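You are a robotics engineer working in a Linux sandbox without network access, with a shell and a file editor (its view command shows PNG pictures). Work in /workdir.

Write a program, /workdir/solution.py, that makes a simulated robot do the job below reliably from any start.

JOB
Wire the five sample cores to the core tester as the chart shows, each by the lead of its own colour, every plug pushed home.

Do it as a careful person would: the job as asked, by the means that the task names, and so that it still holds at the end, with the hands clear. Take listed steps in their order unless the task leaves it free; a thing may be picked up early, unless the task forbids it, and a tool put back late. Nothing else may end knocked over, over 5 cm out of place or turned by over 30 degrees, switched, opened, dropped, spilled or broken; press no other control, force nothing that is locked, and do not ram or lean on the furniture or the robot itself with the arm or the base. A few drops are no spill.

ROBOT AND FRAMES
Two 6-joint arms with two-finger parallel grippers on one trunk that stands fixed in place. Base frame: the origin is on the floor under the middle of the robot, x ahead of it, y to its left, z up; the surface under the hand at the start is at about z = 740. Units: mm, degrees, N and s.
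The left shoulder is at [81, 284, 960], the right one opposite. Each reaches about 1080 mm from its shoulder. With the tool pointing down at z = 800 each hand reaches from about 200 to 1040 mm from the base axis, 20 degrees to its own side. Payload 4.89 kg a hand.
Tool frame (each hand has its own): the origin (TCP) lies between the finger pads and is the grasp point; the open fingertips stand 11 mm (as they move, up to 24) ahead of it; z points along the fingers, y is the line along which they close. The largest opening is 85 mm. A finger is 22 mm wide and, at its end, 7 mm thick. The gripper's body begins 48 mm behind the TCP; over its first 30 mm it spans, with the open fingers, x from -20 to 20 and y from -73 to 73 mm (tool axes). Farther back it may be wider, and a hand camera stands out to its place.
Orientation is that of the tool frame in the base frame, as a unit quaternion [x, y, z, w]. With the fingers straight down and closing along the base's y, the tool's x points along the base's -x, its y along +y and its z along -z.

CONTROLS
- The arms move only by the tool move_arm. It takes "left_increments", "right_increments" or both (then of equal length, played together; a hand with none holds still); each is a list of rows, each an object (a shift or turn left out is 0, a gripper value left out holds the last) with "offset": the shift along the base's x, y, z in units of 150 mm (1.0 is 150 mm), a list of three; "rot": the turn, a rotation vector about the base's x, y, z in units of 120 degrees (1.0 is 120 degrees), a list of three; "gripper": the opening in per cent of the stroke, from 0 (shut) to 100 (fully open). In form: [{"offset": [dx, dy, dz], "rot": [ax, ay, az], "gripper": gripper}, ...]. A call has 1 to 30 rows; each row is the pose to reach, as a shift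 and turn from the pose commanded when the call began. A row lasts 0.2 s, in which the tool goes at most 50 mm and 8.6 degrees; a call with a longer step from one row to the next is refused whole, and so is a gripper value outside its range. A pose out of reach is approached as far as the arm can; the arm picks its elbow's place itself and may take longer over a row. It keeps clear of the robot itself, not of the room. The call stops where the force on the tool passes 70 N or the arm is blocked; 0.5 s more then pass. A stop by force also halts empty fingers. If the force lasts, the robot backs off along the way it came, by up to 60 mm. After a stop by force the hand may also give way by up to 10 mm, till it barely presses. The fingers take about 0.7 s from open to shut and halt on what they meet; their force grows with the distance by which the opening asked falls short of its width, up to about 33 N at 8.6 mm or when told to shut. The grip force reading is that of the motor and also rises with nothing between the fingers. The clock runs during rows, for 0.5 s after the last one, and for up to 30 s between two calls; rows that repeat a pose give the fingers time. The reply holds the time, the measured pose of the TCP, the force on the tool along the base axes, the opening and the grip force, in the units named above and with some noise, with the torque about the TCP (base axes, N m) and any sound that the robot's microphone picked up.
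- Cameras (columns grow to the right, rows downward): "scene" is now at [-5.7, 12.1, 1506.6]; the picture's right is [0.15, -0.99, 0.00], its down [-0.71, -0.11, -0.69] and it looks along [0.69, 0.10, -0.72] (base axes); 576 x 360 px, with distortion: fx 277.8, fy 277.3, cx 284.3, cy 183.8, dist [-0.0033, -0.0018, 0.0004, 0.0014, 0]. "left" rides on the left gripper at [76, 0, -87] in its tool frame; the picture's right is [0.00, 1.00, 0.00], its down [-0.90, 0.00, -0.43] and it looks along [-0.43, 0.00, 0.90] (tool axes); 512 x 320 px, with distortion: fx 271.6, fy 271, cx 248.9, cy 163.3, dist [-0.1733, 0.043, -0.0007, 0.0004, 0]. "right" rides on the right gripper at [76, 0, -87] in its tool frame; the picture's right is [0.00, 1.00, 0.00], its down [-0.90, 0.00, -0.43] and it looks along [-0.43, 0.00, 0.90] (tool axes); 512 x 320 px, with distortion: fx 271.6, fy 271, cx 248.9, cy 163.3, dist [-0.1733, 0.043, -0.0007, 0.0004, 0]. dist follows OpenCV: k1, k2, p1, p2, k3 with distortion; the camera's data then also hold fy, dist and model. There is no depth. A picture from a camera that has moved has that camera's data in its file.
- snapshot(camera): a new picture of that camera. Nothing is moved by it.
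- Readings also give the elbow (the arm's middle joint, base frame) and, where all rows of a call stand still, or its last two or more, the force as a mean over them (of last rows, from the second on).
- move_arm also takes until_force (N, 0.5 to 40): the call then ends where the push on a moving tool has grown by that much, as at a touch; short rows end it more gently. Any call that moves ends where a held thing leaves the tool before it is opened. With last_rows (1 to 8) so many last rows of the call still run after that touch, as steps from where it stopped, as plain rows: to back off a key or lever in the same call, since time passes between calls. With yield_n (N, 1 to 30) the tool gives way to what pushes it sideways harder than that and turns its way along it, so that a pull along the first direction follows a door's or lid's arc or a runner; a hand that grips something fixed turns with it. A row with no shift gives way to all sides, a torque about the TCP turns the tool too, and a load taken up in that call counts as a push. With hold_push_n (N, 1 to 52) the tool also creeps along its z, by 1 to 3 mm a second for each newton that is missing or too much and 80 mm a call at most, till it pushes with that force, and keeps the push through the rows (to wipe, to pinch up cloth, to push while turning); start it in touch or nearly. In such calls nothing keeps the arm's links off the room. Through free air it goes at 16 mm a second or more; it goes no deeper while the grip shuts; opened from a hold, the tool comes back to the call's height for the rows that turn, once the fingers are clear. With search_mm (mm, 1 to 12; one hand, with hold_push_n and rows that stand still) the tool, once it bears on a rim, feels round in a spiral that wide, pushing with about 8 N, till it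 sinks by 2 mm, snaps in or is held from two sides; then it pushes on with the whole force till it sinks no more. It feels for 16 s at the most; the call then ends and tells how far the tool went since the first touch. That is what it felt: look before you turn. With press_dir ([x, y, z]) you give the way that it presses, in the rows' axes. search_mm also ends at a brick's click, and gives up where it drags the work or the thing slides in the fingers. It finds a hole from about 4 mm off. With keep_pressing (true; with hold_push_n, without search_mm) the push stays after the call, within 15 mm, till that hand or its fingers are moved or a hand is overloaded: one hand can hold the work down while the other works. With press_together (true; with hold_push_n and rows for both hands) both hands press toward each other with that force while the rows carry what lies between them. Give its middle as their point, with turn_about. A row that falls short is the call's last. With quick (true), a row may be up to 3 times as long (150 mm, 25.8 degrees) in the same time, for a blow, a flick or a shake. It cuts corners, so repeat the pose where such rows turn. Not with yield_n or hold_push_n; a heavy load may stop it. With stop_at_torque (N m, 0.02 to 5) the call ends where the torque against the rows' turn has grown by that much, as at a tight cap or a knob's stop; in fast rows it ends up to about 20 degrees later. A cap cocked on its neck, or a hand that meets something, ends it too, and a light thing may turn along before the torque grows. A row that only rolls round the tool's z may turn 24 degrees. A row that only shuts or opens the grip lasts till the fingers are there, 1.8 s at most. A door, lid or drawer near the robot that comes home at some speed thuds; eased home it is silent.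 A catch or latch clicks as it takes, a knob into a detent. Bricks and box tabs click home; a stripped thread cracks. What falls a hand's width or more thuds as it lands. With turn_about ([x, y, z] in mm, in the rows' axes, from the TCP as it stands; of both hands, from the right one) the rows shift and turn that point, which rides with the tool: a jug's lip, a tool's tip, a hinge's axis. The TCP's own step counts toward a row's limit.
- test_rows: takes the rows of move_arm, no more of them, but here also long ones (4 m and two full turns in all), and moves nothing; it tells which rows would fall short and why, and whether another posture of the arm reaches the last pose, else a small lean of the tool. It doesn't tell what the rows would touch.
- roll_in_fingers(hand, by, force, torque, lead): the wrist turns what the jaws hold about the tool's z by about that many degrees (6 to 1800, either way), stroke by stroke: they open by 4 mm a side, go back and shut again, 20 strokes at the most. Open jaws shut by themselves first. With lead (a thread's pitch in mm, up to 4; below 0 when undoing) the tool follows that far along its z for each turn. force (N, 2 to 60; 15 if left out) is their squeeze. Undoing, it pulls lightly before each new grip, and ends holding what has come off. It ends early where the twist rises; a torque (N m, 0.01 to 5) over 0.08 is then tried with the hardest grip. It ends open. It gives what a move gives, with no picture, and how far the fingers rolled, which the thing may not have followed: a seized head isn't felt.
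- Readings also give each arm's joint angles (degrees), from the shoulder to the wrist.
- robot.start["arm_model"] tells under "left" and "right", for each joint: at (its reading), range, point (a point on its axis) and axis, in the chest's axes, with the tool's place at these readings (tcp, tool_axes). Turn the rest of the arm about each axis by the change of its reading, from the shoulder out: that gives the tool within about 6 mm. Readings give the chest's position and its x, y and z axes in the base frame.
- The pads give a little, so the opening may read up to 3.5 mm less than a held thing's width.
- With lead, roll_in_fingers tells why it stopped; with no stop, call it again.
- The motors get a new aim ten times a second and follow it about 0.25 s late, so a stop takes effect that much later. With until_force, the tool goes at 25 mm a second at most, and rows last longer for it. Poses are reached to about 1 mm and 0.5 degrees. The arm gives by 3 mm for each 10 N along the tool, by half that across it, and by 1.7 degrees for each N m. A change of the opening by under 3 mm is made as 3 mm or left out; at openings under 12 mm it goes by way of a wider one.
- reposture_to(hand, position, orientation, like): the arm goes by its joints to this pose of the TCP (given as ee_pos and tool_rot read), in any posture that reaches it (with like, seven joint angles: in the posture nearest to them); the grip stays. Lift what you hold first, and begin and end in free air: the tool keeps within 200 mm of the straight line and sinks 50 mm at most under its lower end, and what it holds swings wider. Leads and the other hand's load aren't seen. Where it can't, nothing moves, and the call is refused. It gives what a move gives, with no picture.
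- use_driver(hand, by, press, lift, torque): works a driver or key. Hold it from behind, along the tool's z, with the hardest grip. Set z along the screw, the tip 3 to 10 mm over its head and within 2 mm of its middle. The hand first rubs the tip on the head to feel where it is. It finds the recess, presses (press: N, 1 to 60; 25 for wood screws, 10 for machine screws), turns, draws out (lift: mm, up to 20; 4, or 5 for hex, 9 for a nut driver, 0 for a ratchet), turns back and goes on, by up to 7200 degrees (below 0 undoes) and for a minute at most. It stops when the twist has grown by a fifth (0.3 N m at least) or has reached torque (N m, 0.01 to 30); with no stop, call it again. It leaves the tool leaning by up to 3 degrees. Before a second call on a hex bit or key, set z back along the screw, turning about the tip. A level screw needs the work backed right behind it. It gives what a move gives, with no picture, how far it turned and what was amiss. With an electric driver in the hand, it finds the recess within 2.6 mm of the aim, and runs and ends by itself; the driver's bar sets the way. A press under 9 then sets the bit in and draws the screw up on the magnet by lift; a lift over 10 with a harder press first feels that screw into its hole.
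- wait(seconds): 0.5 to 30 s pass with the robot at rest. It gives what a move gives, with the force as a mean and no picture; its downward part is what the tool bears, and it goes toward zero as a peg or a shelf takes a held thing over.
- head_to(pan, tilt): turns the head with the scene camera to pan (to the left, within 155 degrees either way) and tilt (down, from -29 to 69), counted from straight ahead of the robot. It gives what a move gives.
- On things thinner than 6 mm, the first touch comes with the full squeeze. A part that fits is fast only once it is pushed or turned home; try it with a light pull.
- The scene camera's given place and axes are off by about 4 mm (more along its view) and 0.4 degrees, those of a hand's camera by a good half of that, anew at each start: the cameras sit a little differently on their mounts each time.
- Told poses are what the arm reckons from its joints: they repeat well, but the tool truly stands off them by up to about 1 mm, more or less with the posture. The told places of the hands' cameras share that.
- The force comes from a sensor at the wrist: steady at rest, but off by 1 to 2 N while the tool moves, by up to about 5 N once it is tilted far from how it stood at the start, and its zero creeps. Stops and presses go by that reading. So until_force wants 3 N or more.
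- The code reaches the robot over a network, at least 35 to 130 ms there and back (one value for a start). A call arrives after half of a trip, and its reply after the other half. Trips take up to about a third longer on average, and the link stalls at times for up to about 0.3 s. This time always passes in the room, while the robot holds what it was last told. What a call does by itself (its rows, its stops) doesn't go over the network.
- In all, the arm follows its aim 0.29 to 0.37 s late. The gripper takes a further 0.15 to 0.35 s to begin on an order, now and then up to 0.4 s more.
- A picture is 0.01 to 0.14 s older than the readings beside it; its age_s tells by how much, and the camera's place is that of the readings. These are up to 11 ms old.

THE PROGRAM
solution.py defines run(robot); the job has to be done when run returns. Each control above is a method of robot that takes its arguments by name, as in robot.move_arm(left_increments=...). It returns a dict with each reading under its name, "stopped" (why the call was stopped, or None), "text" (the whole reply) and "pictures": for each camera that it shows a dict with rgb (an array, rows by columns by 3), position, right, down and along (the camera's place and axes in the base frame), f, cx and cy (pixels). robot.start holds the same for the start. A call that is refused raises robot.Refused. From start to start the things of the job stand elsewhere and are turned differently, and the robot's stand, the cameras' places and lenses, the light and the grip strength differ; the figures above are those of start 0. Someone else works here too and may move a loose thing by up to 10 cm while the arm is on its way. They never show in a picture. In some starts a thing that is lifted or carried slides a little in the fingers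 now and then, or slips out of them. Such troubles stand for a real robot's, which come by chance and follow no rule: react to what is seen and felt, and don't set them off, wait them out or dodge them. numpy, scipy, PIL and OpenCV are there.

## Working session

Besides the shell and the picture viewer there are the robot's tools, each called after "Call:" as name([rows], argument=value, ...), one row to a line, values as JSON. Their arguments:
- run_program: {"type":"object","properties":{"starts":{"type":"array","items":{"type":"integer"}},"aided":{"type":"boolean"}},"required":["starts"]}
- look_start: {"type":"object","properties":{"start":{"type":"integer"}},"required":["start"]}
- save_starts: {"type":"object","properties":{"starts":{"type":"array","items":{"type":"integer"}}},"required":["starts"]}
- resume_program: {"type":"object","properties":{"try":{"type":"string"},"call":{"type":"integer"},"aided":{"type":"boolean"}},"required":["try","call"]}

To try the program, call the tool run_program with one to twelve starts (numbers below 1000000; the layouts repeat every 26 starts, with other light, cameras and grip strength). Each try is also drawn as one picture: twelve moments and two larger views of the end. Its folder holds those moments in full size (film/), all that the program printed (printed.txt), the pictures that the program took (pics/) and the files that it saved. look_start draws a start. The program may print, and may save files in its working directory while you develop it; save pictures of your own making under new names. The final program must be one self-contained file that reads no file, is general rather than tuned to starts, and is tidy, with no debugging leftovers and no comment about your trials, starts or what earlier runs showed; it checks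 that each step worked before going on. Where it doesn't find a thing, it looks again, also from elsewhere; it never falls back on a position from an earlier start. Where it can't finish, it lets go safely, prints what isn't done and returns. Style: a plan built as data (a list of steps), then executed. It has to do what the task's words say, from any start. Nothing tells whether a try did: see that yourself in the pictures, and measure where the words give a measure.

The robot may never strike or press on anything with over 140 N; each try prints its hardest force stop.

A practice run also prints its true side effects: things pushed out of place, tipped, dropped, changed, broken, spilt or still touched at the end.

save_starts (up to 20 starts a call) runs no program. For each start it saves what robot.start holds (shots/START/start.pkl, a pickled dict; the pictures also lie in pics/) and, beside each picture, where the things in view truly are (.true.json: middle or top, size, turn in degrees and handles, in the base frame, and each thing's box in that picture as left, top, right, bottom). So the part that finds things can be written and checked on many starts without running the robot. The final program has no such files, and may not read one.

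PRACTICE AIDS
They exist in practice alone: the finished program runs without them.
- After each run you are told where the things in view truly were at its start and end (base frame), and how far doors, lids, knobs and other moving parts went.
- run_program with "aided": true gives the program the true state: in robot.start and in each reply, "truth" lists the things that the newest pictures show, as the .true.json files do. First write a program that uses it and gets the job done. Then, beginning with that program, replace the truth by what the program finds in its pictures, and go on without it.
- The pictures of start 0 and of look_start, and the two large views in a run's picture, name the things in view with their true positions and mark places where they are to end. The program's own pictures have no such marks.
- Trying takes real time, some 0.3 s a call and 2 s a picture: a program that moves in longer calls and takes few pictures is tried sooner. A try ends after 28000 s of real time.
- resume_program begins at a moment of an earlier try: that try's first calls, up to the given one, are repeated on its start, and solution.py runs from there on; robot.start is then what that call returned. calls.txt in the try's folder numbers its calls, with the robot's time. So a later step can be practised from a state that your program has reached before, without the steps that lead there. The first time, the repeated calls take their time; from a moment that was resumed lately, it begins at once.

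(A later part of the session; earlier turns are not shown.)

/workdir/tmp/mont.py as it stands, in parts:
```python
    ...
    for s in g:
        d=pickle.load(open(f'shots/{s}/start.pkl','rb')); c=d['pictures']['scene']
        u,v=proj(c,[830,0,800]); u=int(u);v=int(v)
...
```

View /workdir/tmp/m0.png

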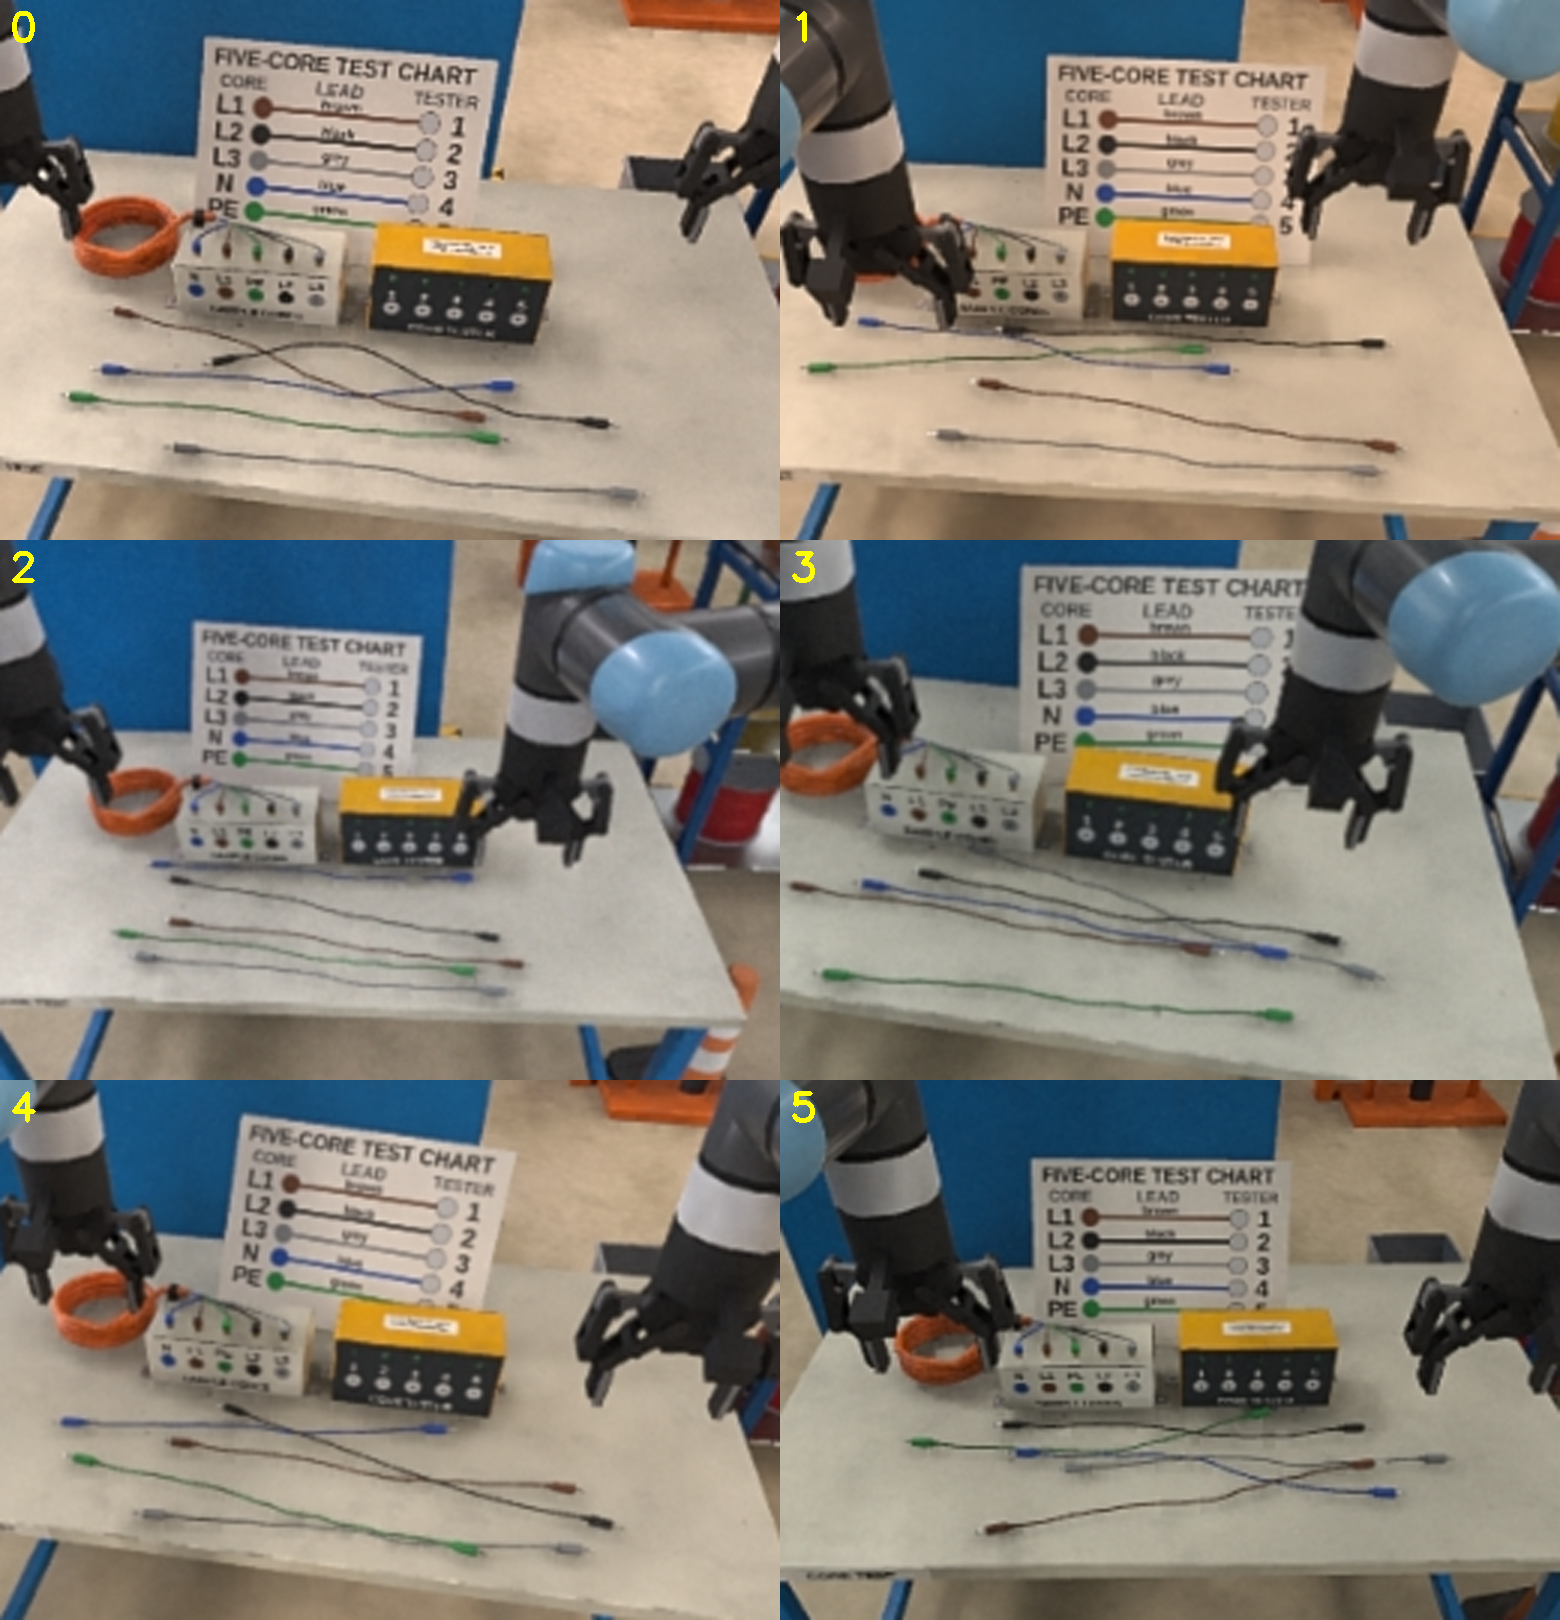

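View /workdir/tmp/m1.png

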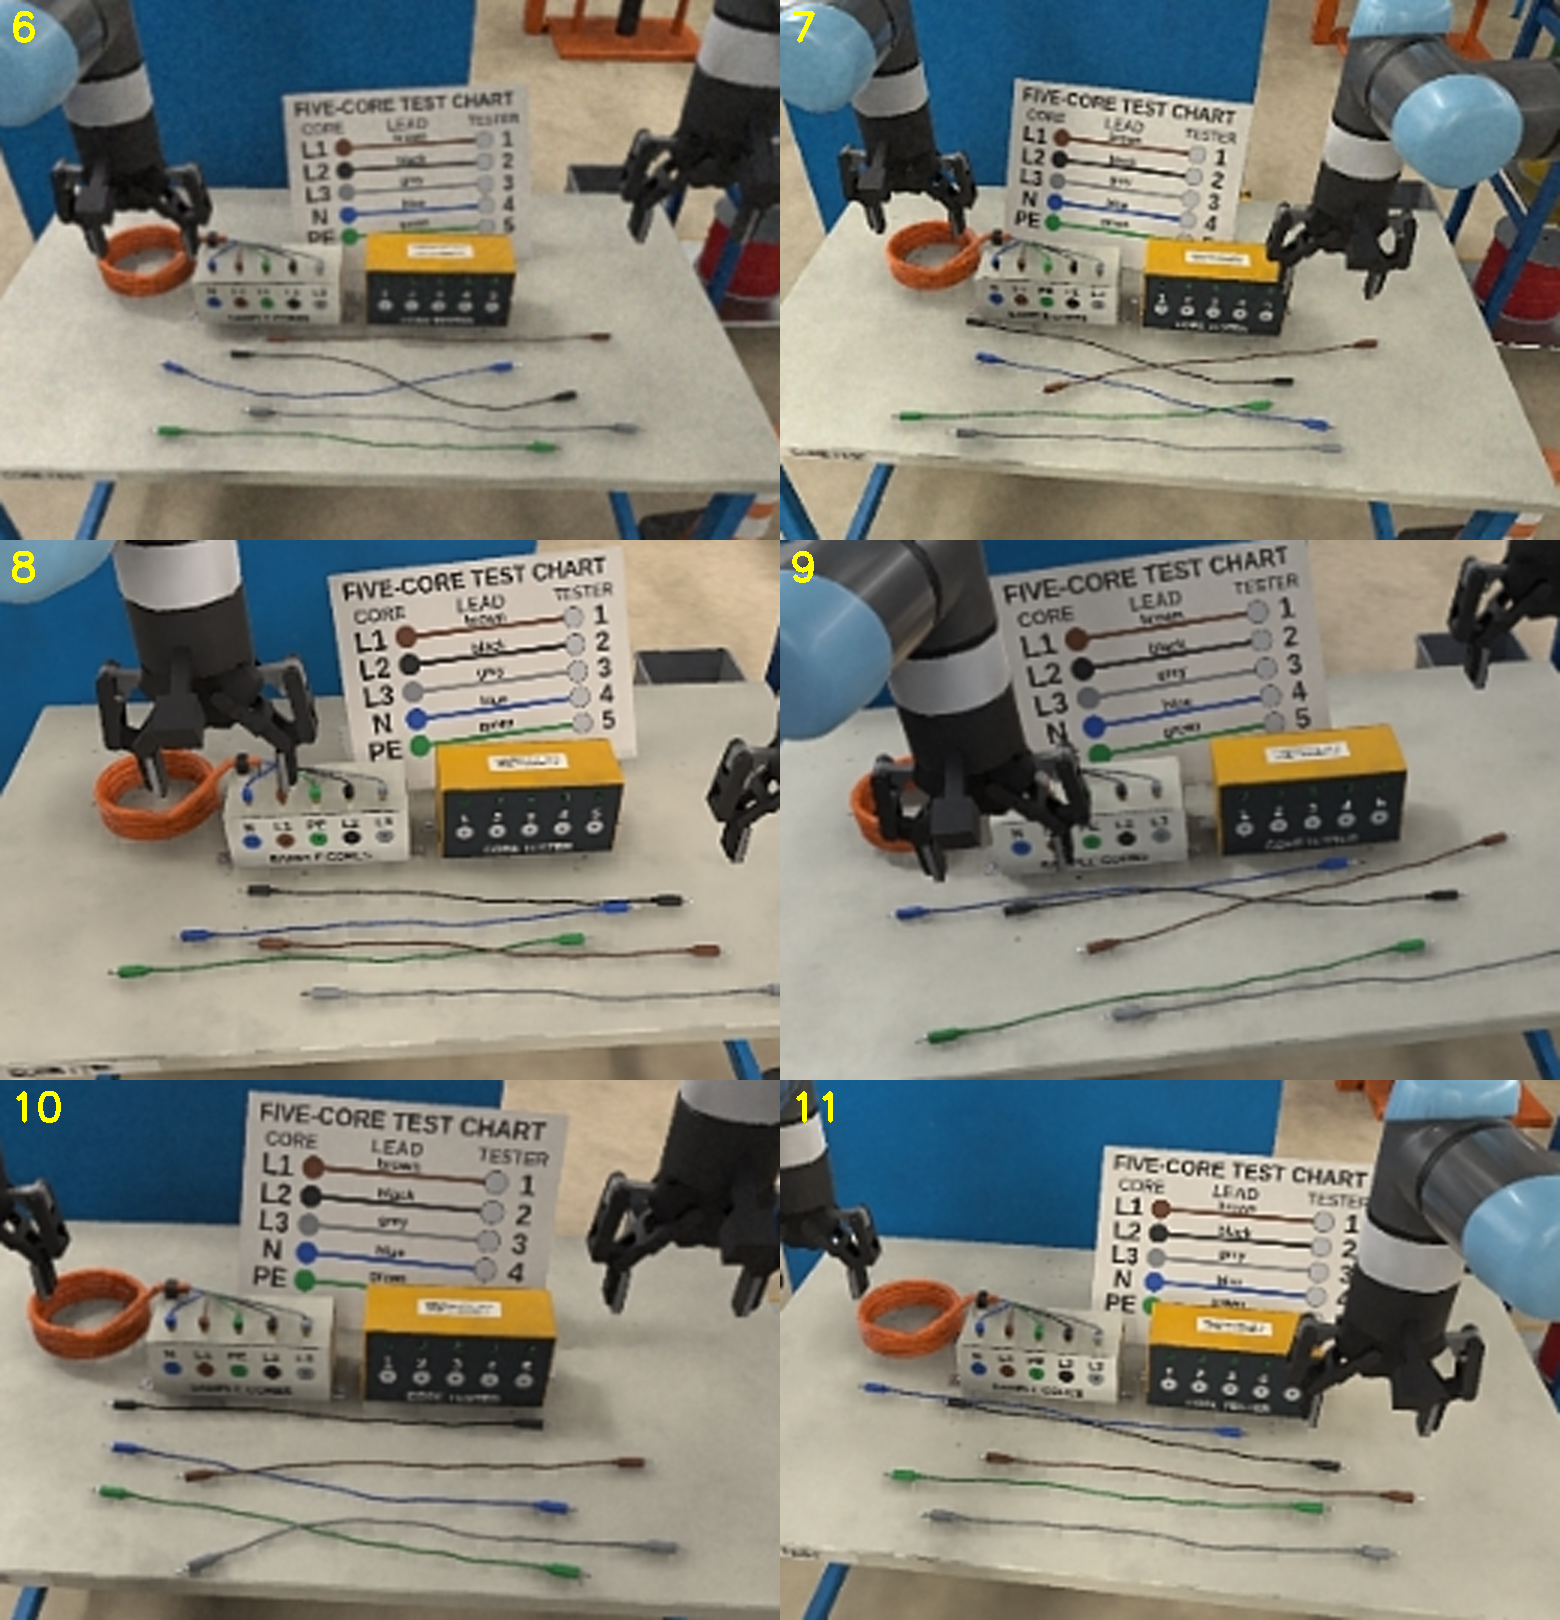

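View /workdir/tmp/m2.png

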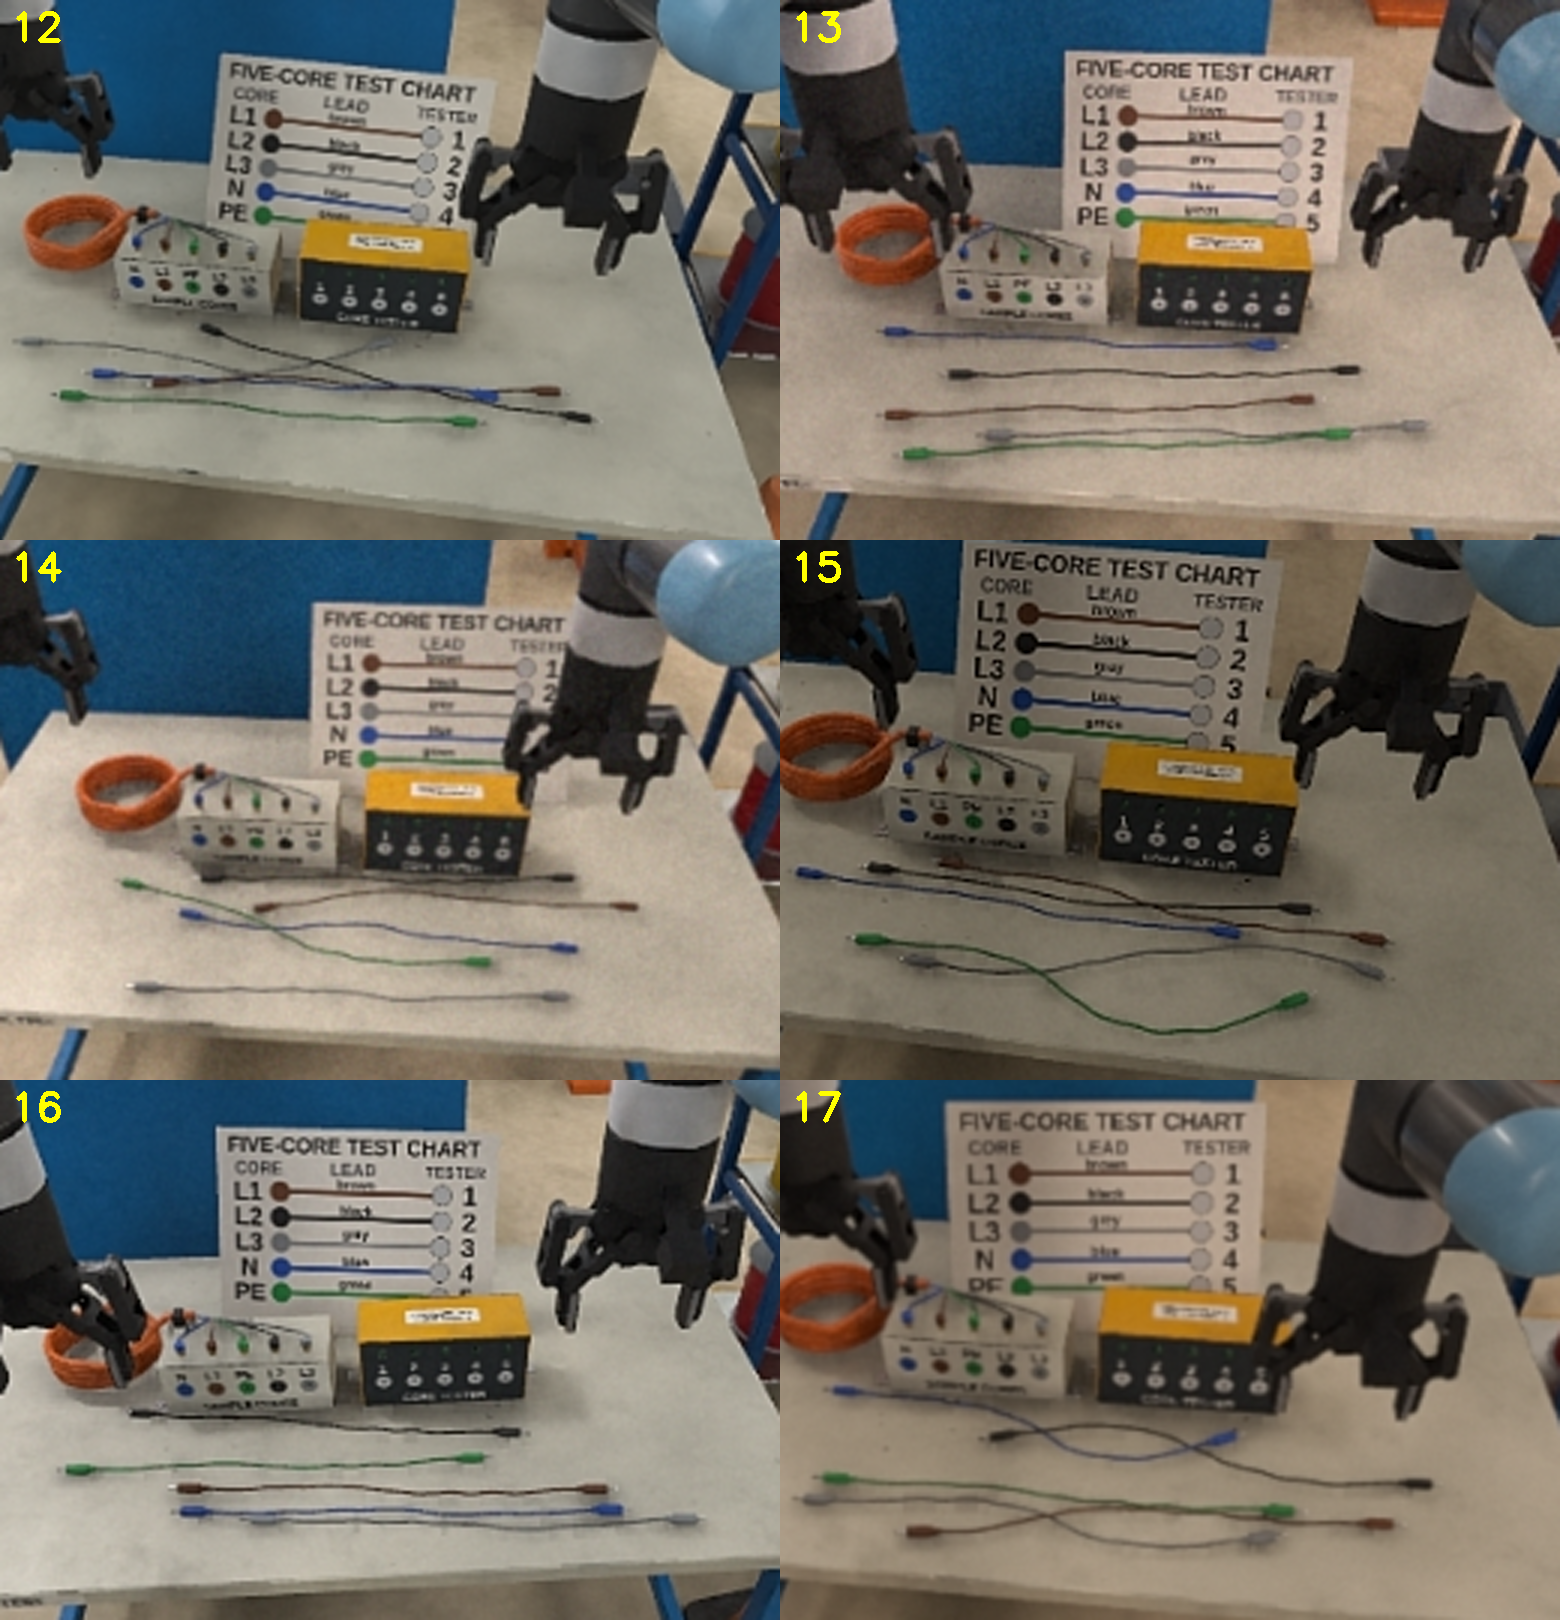

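View /workdir/tmp/m3.png

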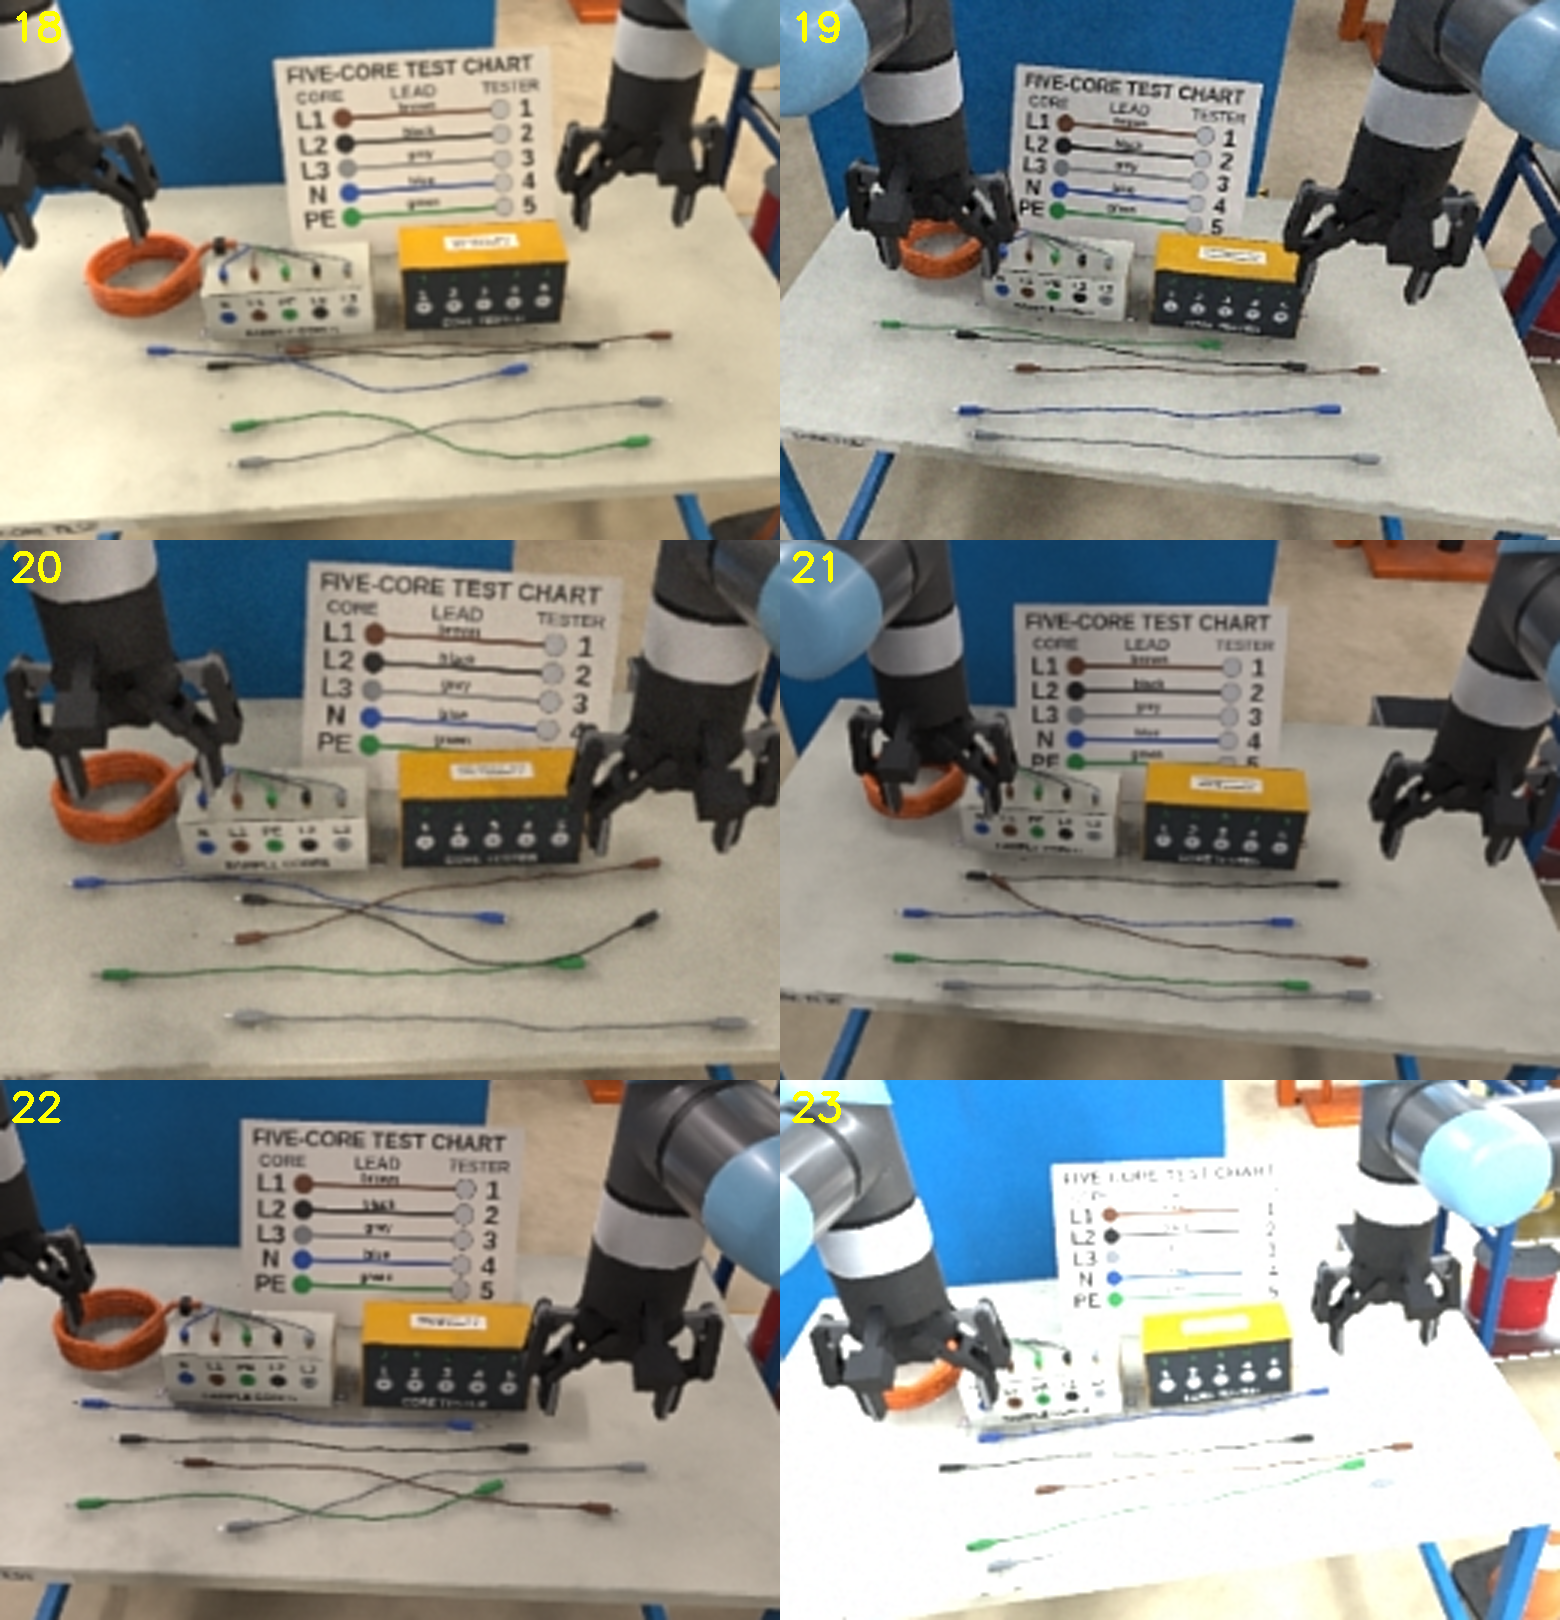

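```bash
cd /workdir && cat > tmp/stat.py <<'E'
import json,pickle,numpy as np,cv2
names=set()
for s in range(26):
    t=json.load(open(f'shots/{s}/pics/000_scene.true.json'))['things']
    d=pickle.load(open(f'shots/{s}/start.pkl','rb'))
    out=[]
    for x in t:
        names.add(x['name'])
        if x['name']=='test plug': out.append('(%d,%d,%d t%s)'%(*x['centre'],x.get('tilt')))
        else: out.append(x['name'][:5])
    print(s,' '.join(out))
    print('    ',[ (k,round(float(v['f'])),v['rgb'].shape[:2],np.round(v['dist'],2).tolist(),v['model'], int(np.median(v['rgb']))) for k,v in d['pictures'].items()])
print(names)
for k in range(2):
    ims=[]
    for s in range(13*k,13*k+13):
        d=pickle.load(open(f'shots/{s}/start.pkl','rb'))
        for h in ('right','left'):
            im=cv2.resize(d['pictures'][h]['rgb'][:,:,::-1],(400,250),interpolation=cv2.INTER_AREA); cv2.putText(im,str(s),(10,30),0,1,(0,255,255),2); ims.append(im)
    while len(ims)<28: ims.append(ims[0]*0)
    cv2.imwrite(f'tmp/h{k}.png',np.vstack([np.hstack(ims[i:i+4]) for i in range(0,28,4)]))
E
python3 tmp/stat.py
```

```text
0 grey  (622,239,746 t90) (629,-276,746 t90) green (687,392,746 t90) (692,-124,746 t90) brown (857,385,746 t90) (725,-108,746 t90) blue  (741,367,746 t90) (785,-144,746 t90) black (778,225,747 t88) (736,-257,746 t90)
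     [('scene', 278, (360, 576), [-0.0, -0.0, 0.0, 0.0, 0.0], 'radial', 134), ('right', 272, (320, 512), [-0.17, 0.04, -0.0, 0.0, 0.0], 'radial', 146), ('left', 272, (320, 512), [-0.17, 0.04, -0.0, 0.0, 0.0], 'radial', 139)]
1 grey  (641,275,746 t90) (619,-240,746 t90) green (747,478,746 t90) (817,-33,746 t90) brown (732,242,746 t90) (658,-269,746 t90) blue  (844,440,746 t90) (780,-68,746 t90) black (840,229,746 t90) (847,-287,746 t90)
     [('scene', 266, (360, 576), [-0.0, -0.0, 0.0, 0.0, 0.0], 'radial', 120), ('right', 272, (320, 512), [-0.17, 0.04, -0.0, 0.0, 0.0], 'radial', 144), ('left', 272, (320, 512), [-0.17, 0.04, -0.0, 0.0, 0.0], 'radial', 132)]
2 grey  (652,364,746 t90) (609,-150,746 t90) green (697,404,746 t90) (645,-109,746 t90) brown (725,332,746 t90) (660,-180,746 t90) blue  (860,396,746 t90) (844,-119,746 t90) black (820,355,746 t90) (712,-150,746 t90)
     [('scene', 228, (360, 576), [-0.0, -0.0, 0.0, 0.0, 0.0], 'radial', 126), ('right', 272, (320, 512), [-0.17, 0.04, -0.0, 0.0, 0.0], 'radial', 128), ('left', 272, (320, 512), [-0.17, 0.04, -0.0, 0.0, 0.0], 'radial', 141)]
3 grey  (862,253,746 t90) (731,-244,746 t90) green (610,367,746 t90) (647,-147,746 t90) brown (747,463,746 t90) (731,-53,746 t90) blue  (768,373,746 t90) (743,-142,746 t90) black (802,307,746 t90) (778,-206,746 t90)
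     [('scene', 290, (360, 576), [-0.0, -0.0, 0.0, 0.0, 0.0], 'radial', 123), ('right', 272, (320, 512), [-0.17, 0.04, -0.0, 0.0, 0.0], 'radial', 127), ('left', 272, (320, 512), [-0.17, 0.04, -0.0, 0.0, 0.0], 'radial', 128)]
4 grey  (617,283,746 t90) (648,-232,746 t90) green (695,403,746 t90) (627,-108,747 t89) brown (748,282,746 t90) (749,-233,746 t90) blue  (763,445,746 t90) (834,-66,746 t90) black (828,225,747 t89) (696,-273,746 t90)
     [('scene', 265, (360, 576), [-0.0, -0.0, 0.0, 0.0, 0.0], 'radial', 130), ('right', 272, (320, 512), [-0.17, 0.04, -0.0, 0.0, 0.0], 'radial', 122), ('left', 272, (320, 512), [-0.17, 0.04, -0.0, 0.0, 0.0], 'radial', 135)]
5 grey  (744,142,746 t90) (754,-372,746 t90) green (801,371,746 t90) (855,-133,746 t90) brown (636,234,746 t90) (745,-269,746 t90) blue  (775,217,746 t90) (690,-287,746 t90) black (836,245,746 t90) (819,-268,746 t90)
     [('scene', 251, (360, 576), [-0.0, -0.0, 0.0, 0.0, 0.0], 'radial', 102), ('right', 272, (320, 512), [-0.17, 0.04, -0.0, 0.0, 0.0], 'radial', 110), ('left', 272, (320, 512), [-0.17, 0.04, -0.0, 0.0, 0.0], 'radial', 130)]
6 grey  (682,186,746 t90) (662,-330,746 t90) green (643,305,746 t90) (626,-211,746 t90) brown (833,180,746 t90) (852,-335,746 t90) blue  (768,328,746 t90) (780,-173,746 t90) black (798,233,746 t90) (722,-258,746 t90)
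     [('scene', 241, (360, 576), [-0.0, -0.0, 0.0, 0.0, 0.0], 'radial', 115), ('right', 272, (320, 512), [-0.17, 0.04, -0.0, 0.0, 0.0], 'radial', 138), ('left', 272, (320, 512), [-0.17, 0.04, -0.0, 0.0, 0.0], 'radial', 140)]
7 grey  (620,274,746 t90) (642,-241,746 t90) green (643,362,746 t90) (714,-149,747 t88) brown (719,164,747 t88) (867,-329,746 t90) blue  (774,280,746 t90) (683,-228,746 t90) black (857,317,746 t90) (768,-186,746 t90)
     [('scene', 236, (360, 576), [-0.0, -0.0, 0.0, 0.0, 0.0], 'radial', 127), ('right', 272, (320, 512), [-0.17, 0.04, -0.0, 0.0, 0.0], 'radial', 134), ('left', 272, (320, 512), [-0.17, 0.04, -0.0, 0.0, 0.0], 'radial', 146)]
8 grey  (651,85,746 t90) (621,-430,746 t90) green (699,307,746 t90) (715,-208,746 t90) brown (731,151,746 t90) (685,-362,746 t90) blue  (751,244,746 t90) (764,-271,746 t90) black (825,173,746 t90) (772,-340,746 t90)
     [('scene', 298, (360, 576), [-0.0, -0.0, 0.0, 0.0, 0.0], 'radial', 131), ('right', 272, (320, 512), [-0.17, 0.04, -0.0, 0.0, 0.0], 'radial', 143), ('left', 272, (320, 512), [-0.17, 0.04, -0.0, 0.0, 0.0], 'radial', 144)]
9 grey  (633,63,746 t90) (663,-452,746 t90) green (629,252,746 t90) (691,-260,746 t90) brown (736,92,746 t90) (859,-409,746 t90) blue  (820,314,746 t90) (839,-202,746 t90) black (809,190,746 t90) (765,-319,746 t90)
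     [('scene', 310, (360, 576), [-0.0, -0.0, 0.0, 0.0, 0.0], 'radial', 118), ('right', 272, (320, 512), [-0.17, 0.04, -0.0, 0.0, 0.0], 'radial', 141), ('left', 272, (320, 512), [-0.17, 0.04, -0.0, 0.0, 0.0], 'radial', 143)]
10 grey  (598,201,746 t90) (650,-297,746 t90) green (695,320,746 t90) (610,-189,746 t90) brown (726,228,747 t88) (779,-285,746 t90) blue  (768,324,746 t90) (701,-186,746 t90) black (846,343,746 t90) (839,-173,746 t90)
     [('scene', 306, (360, 576), [-0.0, -0.0, 0.0, 0.0, 0.0], 'radial', 110), ('right', 272, (320, 512), [-0.17, 0.04, -0.0, 0.0, 0.0], 'radial', 142), ('left', 272, (320, 512), [-0.17, 0.04, -0.0, 0.0, 0.0], 'radial', 136)]
11 grey  (639,272,746 t90) (650,-244,746 t90) green (698,340,746 t90) (709,-176,746 t90) brown (743,227,746 t90) (741,-289,746 t90) blue  (859,434,746 t90) (830,-81,746 t90) black (841,308,746 t90) (783,-205,746 t90)
     [('scene', 272, (360, 576), [-0.0, -0.0, 0.0, 0.0, 0.0], 'radial', 124), ('right', 272, (320, 512), [-0.17, 0.04, -0.0, 0.0, 0.0], 'radial', 112), ('left', 272, (320, 512), [-0.17, 0.04, -0.0, 0.0, 0.0], 'radial', 153)]
12 grey  (767,508,746 t90) (837,12,746 t90) green (675,415,746 t90) (704,-100,746 t90) brown (714,301,746 t90) (774,-209,746 t90) blue  (720,386,746 t90) (753,-129,747 t85) black (830,263,746 t90) (732,-243,746 t90)
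     [('scene', 266, (360, 576), [-0.0, -0.0, 0.0, 0.0, 0.0], 'radial', 114), ('right', 272, (320, 512), [-0.17, 0.04, -0.0, 0.0, 0.0], 'radial', 142), ('left', 272, (320, 512), [-0.17, 0.04, -0.0, 0.0, 0.0], 'radial', 120)]
13 grey  (657,198,746 t90) (710,-315,746 t90) green (619,291,746 t90) (689,-220,746 t90) brown (680,330,746 t90) (745,-182,746 t90) blue  (834,374,746 t90) (844,-141,746 t90) black (757,267,746 t90) (803,-247,746 t90)
     [('scene', 278, (360, 576), [-0.0, -0.0, 0.0, 0.0, 0.0], 'radial', 115), ('right', 272, (320, 512), [-0.17, 0.04, -0.0, 0.0, 0.0], 'radial', 141), ('left', 272, (320, 512), [-0.17, 0.04, -0.0, 0.0, 0.0], 'radial', 131)]
14 grey  (626,301,746 t90) (648,-214,746 t90) green (816,371,746 t90) (700,-122,746 t90) brown (779,175,746 t90) (819,-334,746 t90) blue  (760,274,746 t90) (732,-238,746 t90) black (836,261,746 t90) (873,-254,746 t90)
     [('scene', 263, (360, 576), [-0.0, -0.0, 0.0, 0.0, 0.0], 'radial', 121), ('right', 272, (320, 512), [-0.17, 0.04, -0.0, 0.0, 0.0], 'radial', 133), ('left', 272, (320, 512), [-0.17, 0.04, -0.0, 0.0, 0.0], 'radial', 153)]
15 grey  (669,266,746 t90) (727,-234,746 t90) green (694,333,746 t90) (674,-149,746 t90) brown (837,270,746 t90) (780,-240,746 t90) blue  (793,439,746 t90) (766,-77,746 t90) black (814,354,746 t90) (818,-160,746 t90)
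     [('scene', 309, (360, 576), [-0.0, -0.0, 0.0, 0.0, 0.0], 'radial', 77), ('right', 272, (320, 512), [-0.17, 0.04, -0.0, 0.0, 0.0], 'radial', 122), ('left', 272, (320, 512), [-0.17, 0.04, -0.0, 0.0, 0.0], 'radial', 111)]
16 grey  (670,164,746 t90) (637,-351,746 t90) green (770,410,746 t90) (758,-106,746 t90) brown (728,261,746 t90) (693,-254,746 t90) blue  (687,251,746 t90) (657,-265,746 t90) black (876,351,746 t90) (803,-160,746 t90)
     [('scene', 274, (360, 576), [-0.0, -0.0, 0.0, 0.0, 0.0], 'radial', 111), ('right', 272, (320, 512), [-0.17, 0.04, -0.0, 0.0, 0.0], 'radial', 123), ('left', 272, (320, 512), [-0.17, 0.04, -0.0, 0.0, 0.0], 'radial', 123)]
17 grey  (670,391,746 t90) (667,-114,746 t90) green (705,379,746 t90) (709,-137,746 t90) brown (635,263,746 t90) (700,-244,746 t90) blue  (859,416,746 t90) (821,-73,747 t88) black (796,201,747 t88) (768,-297,747 t90)
     [('scene', 307, (360, 576), [-0.0, -0.0, 0.0, 0.0, 0.0], 'radial', 100), ('right', 272, (320, 512), [-0.17, 0.04, -0.0, 0.0, 0.0], 'radial', 110), ('left', 272, (320, 512), [-0.17, 0.04, -0.0, 0.0, 0.0], 'radial', 114)]
18 grey  (645,185,746 t90) (706,-327,746 t90) green (706,200,746 t90) (640,-293,746 t90) brown (843,141,746 t90) (831,-375,746 t90) blue  (858,333,746 t90) (780,-163,746 t90) black (820,246,746 t90) (819,-269,746 t90)
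     [('scene', 271, (360, 576), [-0.0, -0.0, 0.0, 0.0, 0.0], 'radial', 150), ('right', 272, (320, 512), [-0.17, 0.04, -0.0, 0.0, 0.0], 'radial', 156), ('left', 272, (320, 512), [-0.17, 0.04, -0.0, 0.0, 0.0], 'radial', 187)]
19 grey  (605,243,746 t90) (645,-271,746 t90) green (808,453,746 t90) (837,-62,746 t90) brown (742,216,746 t90) (817,-294,746 t90) blue  (645,278,746 t90) (728,-231,746 t90) black (801,327,746 t90) (808,-189,746 t90)
     [('scene', 239, (360, 576), [-0.0, -0.0, 0.0, 0.0, 0.0], 'radial', 135), ('right', 272, (320, 512), [-0.17, 0.04, -0.0, 0.0, 0.0], 'radial', 132), ('left', 272, (320, 512), [-0.17, 0.04, -0.0, 0.0, 0.0], 'radial', 128)]
20 grey  (637,158,746 t90) (608,-357,746 t90) green (703,314,746 t90) (700,-202,746 t90) brown (753,172,746 t90) (869,-327,746 t90) blue  (858,384,746 t90) (777,-120,746 t90) black (819,172,746 t90) (770,-303,746 t90)
     [('scene', 306, (360, 576), [-0.0, -0.0, 0.0, 0.0, 0.0], 'radial', 115), ('right', 272, (320, 512), [-0.17, 0.04, -0.0, 0.0, 0.0], 'radial', 111), ('left', 272, (320, 512), [-0.17, 0.04, -0.0, 0.0, 0.0], 'radial', 139)]
21 grey  (606,263,746 t90) (641,-252,746 t90) green (644,340,746 t90) (651,-176,746 t90) brown (801,243,750 t96) (698,-254,746 t90) blue  (727,351,746 t90) (762,-164,746 t90) black (812,280,746 t90) (846,-235,746 t90)
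     [('scene', 260, (360, 576), [-0.0, -0.0, 0.0, 0.0, 0.0], 'radial', 116), ('right', 272, (320, 512), [-0.17, 0.04, -0.0, 0.0, 0.0], 'radial', 147), ('left', 272, (320, 512), [-0.17, 0.04, -0.0, 0.0, 0.0], 'radial', 131)]
22 grey  (648,177,747 t90) (769,-316,746 t90) green (676,367,746 t90) (728,-132,747 t89) brown (752,250,746 t90) (696,-259,746 t90) blue  (861,415,746 t90) (838,-100,746 t90) black (792,345,746 t90) (797,-171,746 t90)
     [('scene', 279, (360, 576), [-0.0, -0.0, 0.0, 0.0, 0.0], 'radial', 113), ('right', 272, (320, 512), [-0.17, 0.04, -0.0, 0.0, 0.0], 'radial', 144), ('left', 272, (320, 512), [-0.17, 0.04, -0.0, 0.0, 0.0], 'radial', 173)]
23 grey  (613,234,746 t90) (663,-280,746 t90) green (649,265,746 t90) (702,-249,746 t90) brown (729,188,746 t90) (725,-328,746 t90) blue  (845,281,746 t90) (864,-235,746 t90) black (794,328,746 t90) (765,-187,746 t90)
     [('scene', 243, (360, 576), [-0.0, -0.0, 0.0, 0.0, 0.0], 'radial', 241), ('right', 272, (320, 512), [-0.17, 0.04, -0.0, 0.0, 0.0], 'radial', 184), ('left', 272, (320, 512), [-0.17, 0.04, -0.0, 0.0, 0.0], 'radial', 152)]
24 grey  (616,158,746 t90) (729,-345,746 t90) green (704,270,746 t90) (664,-242,746 t90) brown (747,294,746 t90) (727,-222,746 t90) blue  (783,338,746 t90) (779,-178,746 t90) black (834,284,746 t90) (826,-232,746 t90)
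     [('scene', 302, (360, 576), [-0.0, -0.0, 0.0, 0.0, 0.0], 'radial', 142), ('right', 272, (320, 512), [-0.17, 0.04, -0.0, 0.0, 0.0], 'radial', 168), ('left', 272, (320, 512), [-0.17, 0.04, -0.0, 0.0, 0.0], 'radial', 161)]
25 grey  (660,345,746 t90) (672,-171,746 t90) green (692,289,746 t90) (705,-227,746 t90) brown (739,332,746 t90) (739,-184,746 t90) blue  (786,421,746 t90) (844,-91,746 t90) black (802,217,746 t90) (789,-299,746 t90)
     [('scene', 276, (360, 576), [-0.0, -0.0, 0.0, 0.0, 0.0], 'radial', 124), ('right', 272, (320, 512), [-0.17, 0.04, -0.0, 0.0, 0.0], 'radial', 128), ('left', 272, (320, 512), [-0.17, 0.04, -0.0, 0.0, 0.0], 'radial', 142)]
{'brown test lead', 'green test lead', 'grey test lead', 'test plug', 'blue test lead', 'black test lead'}
```

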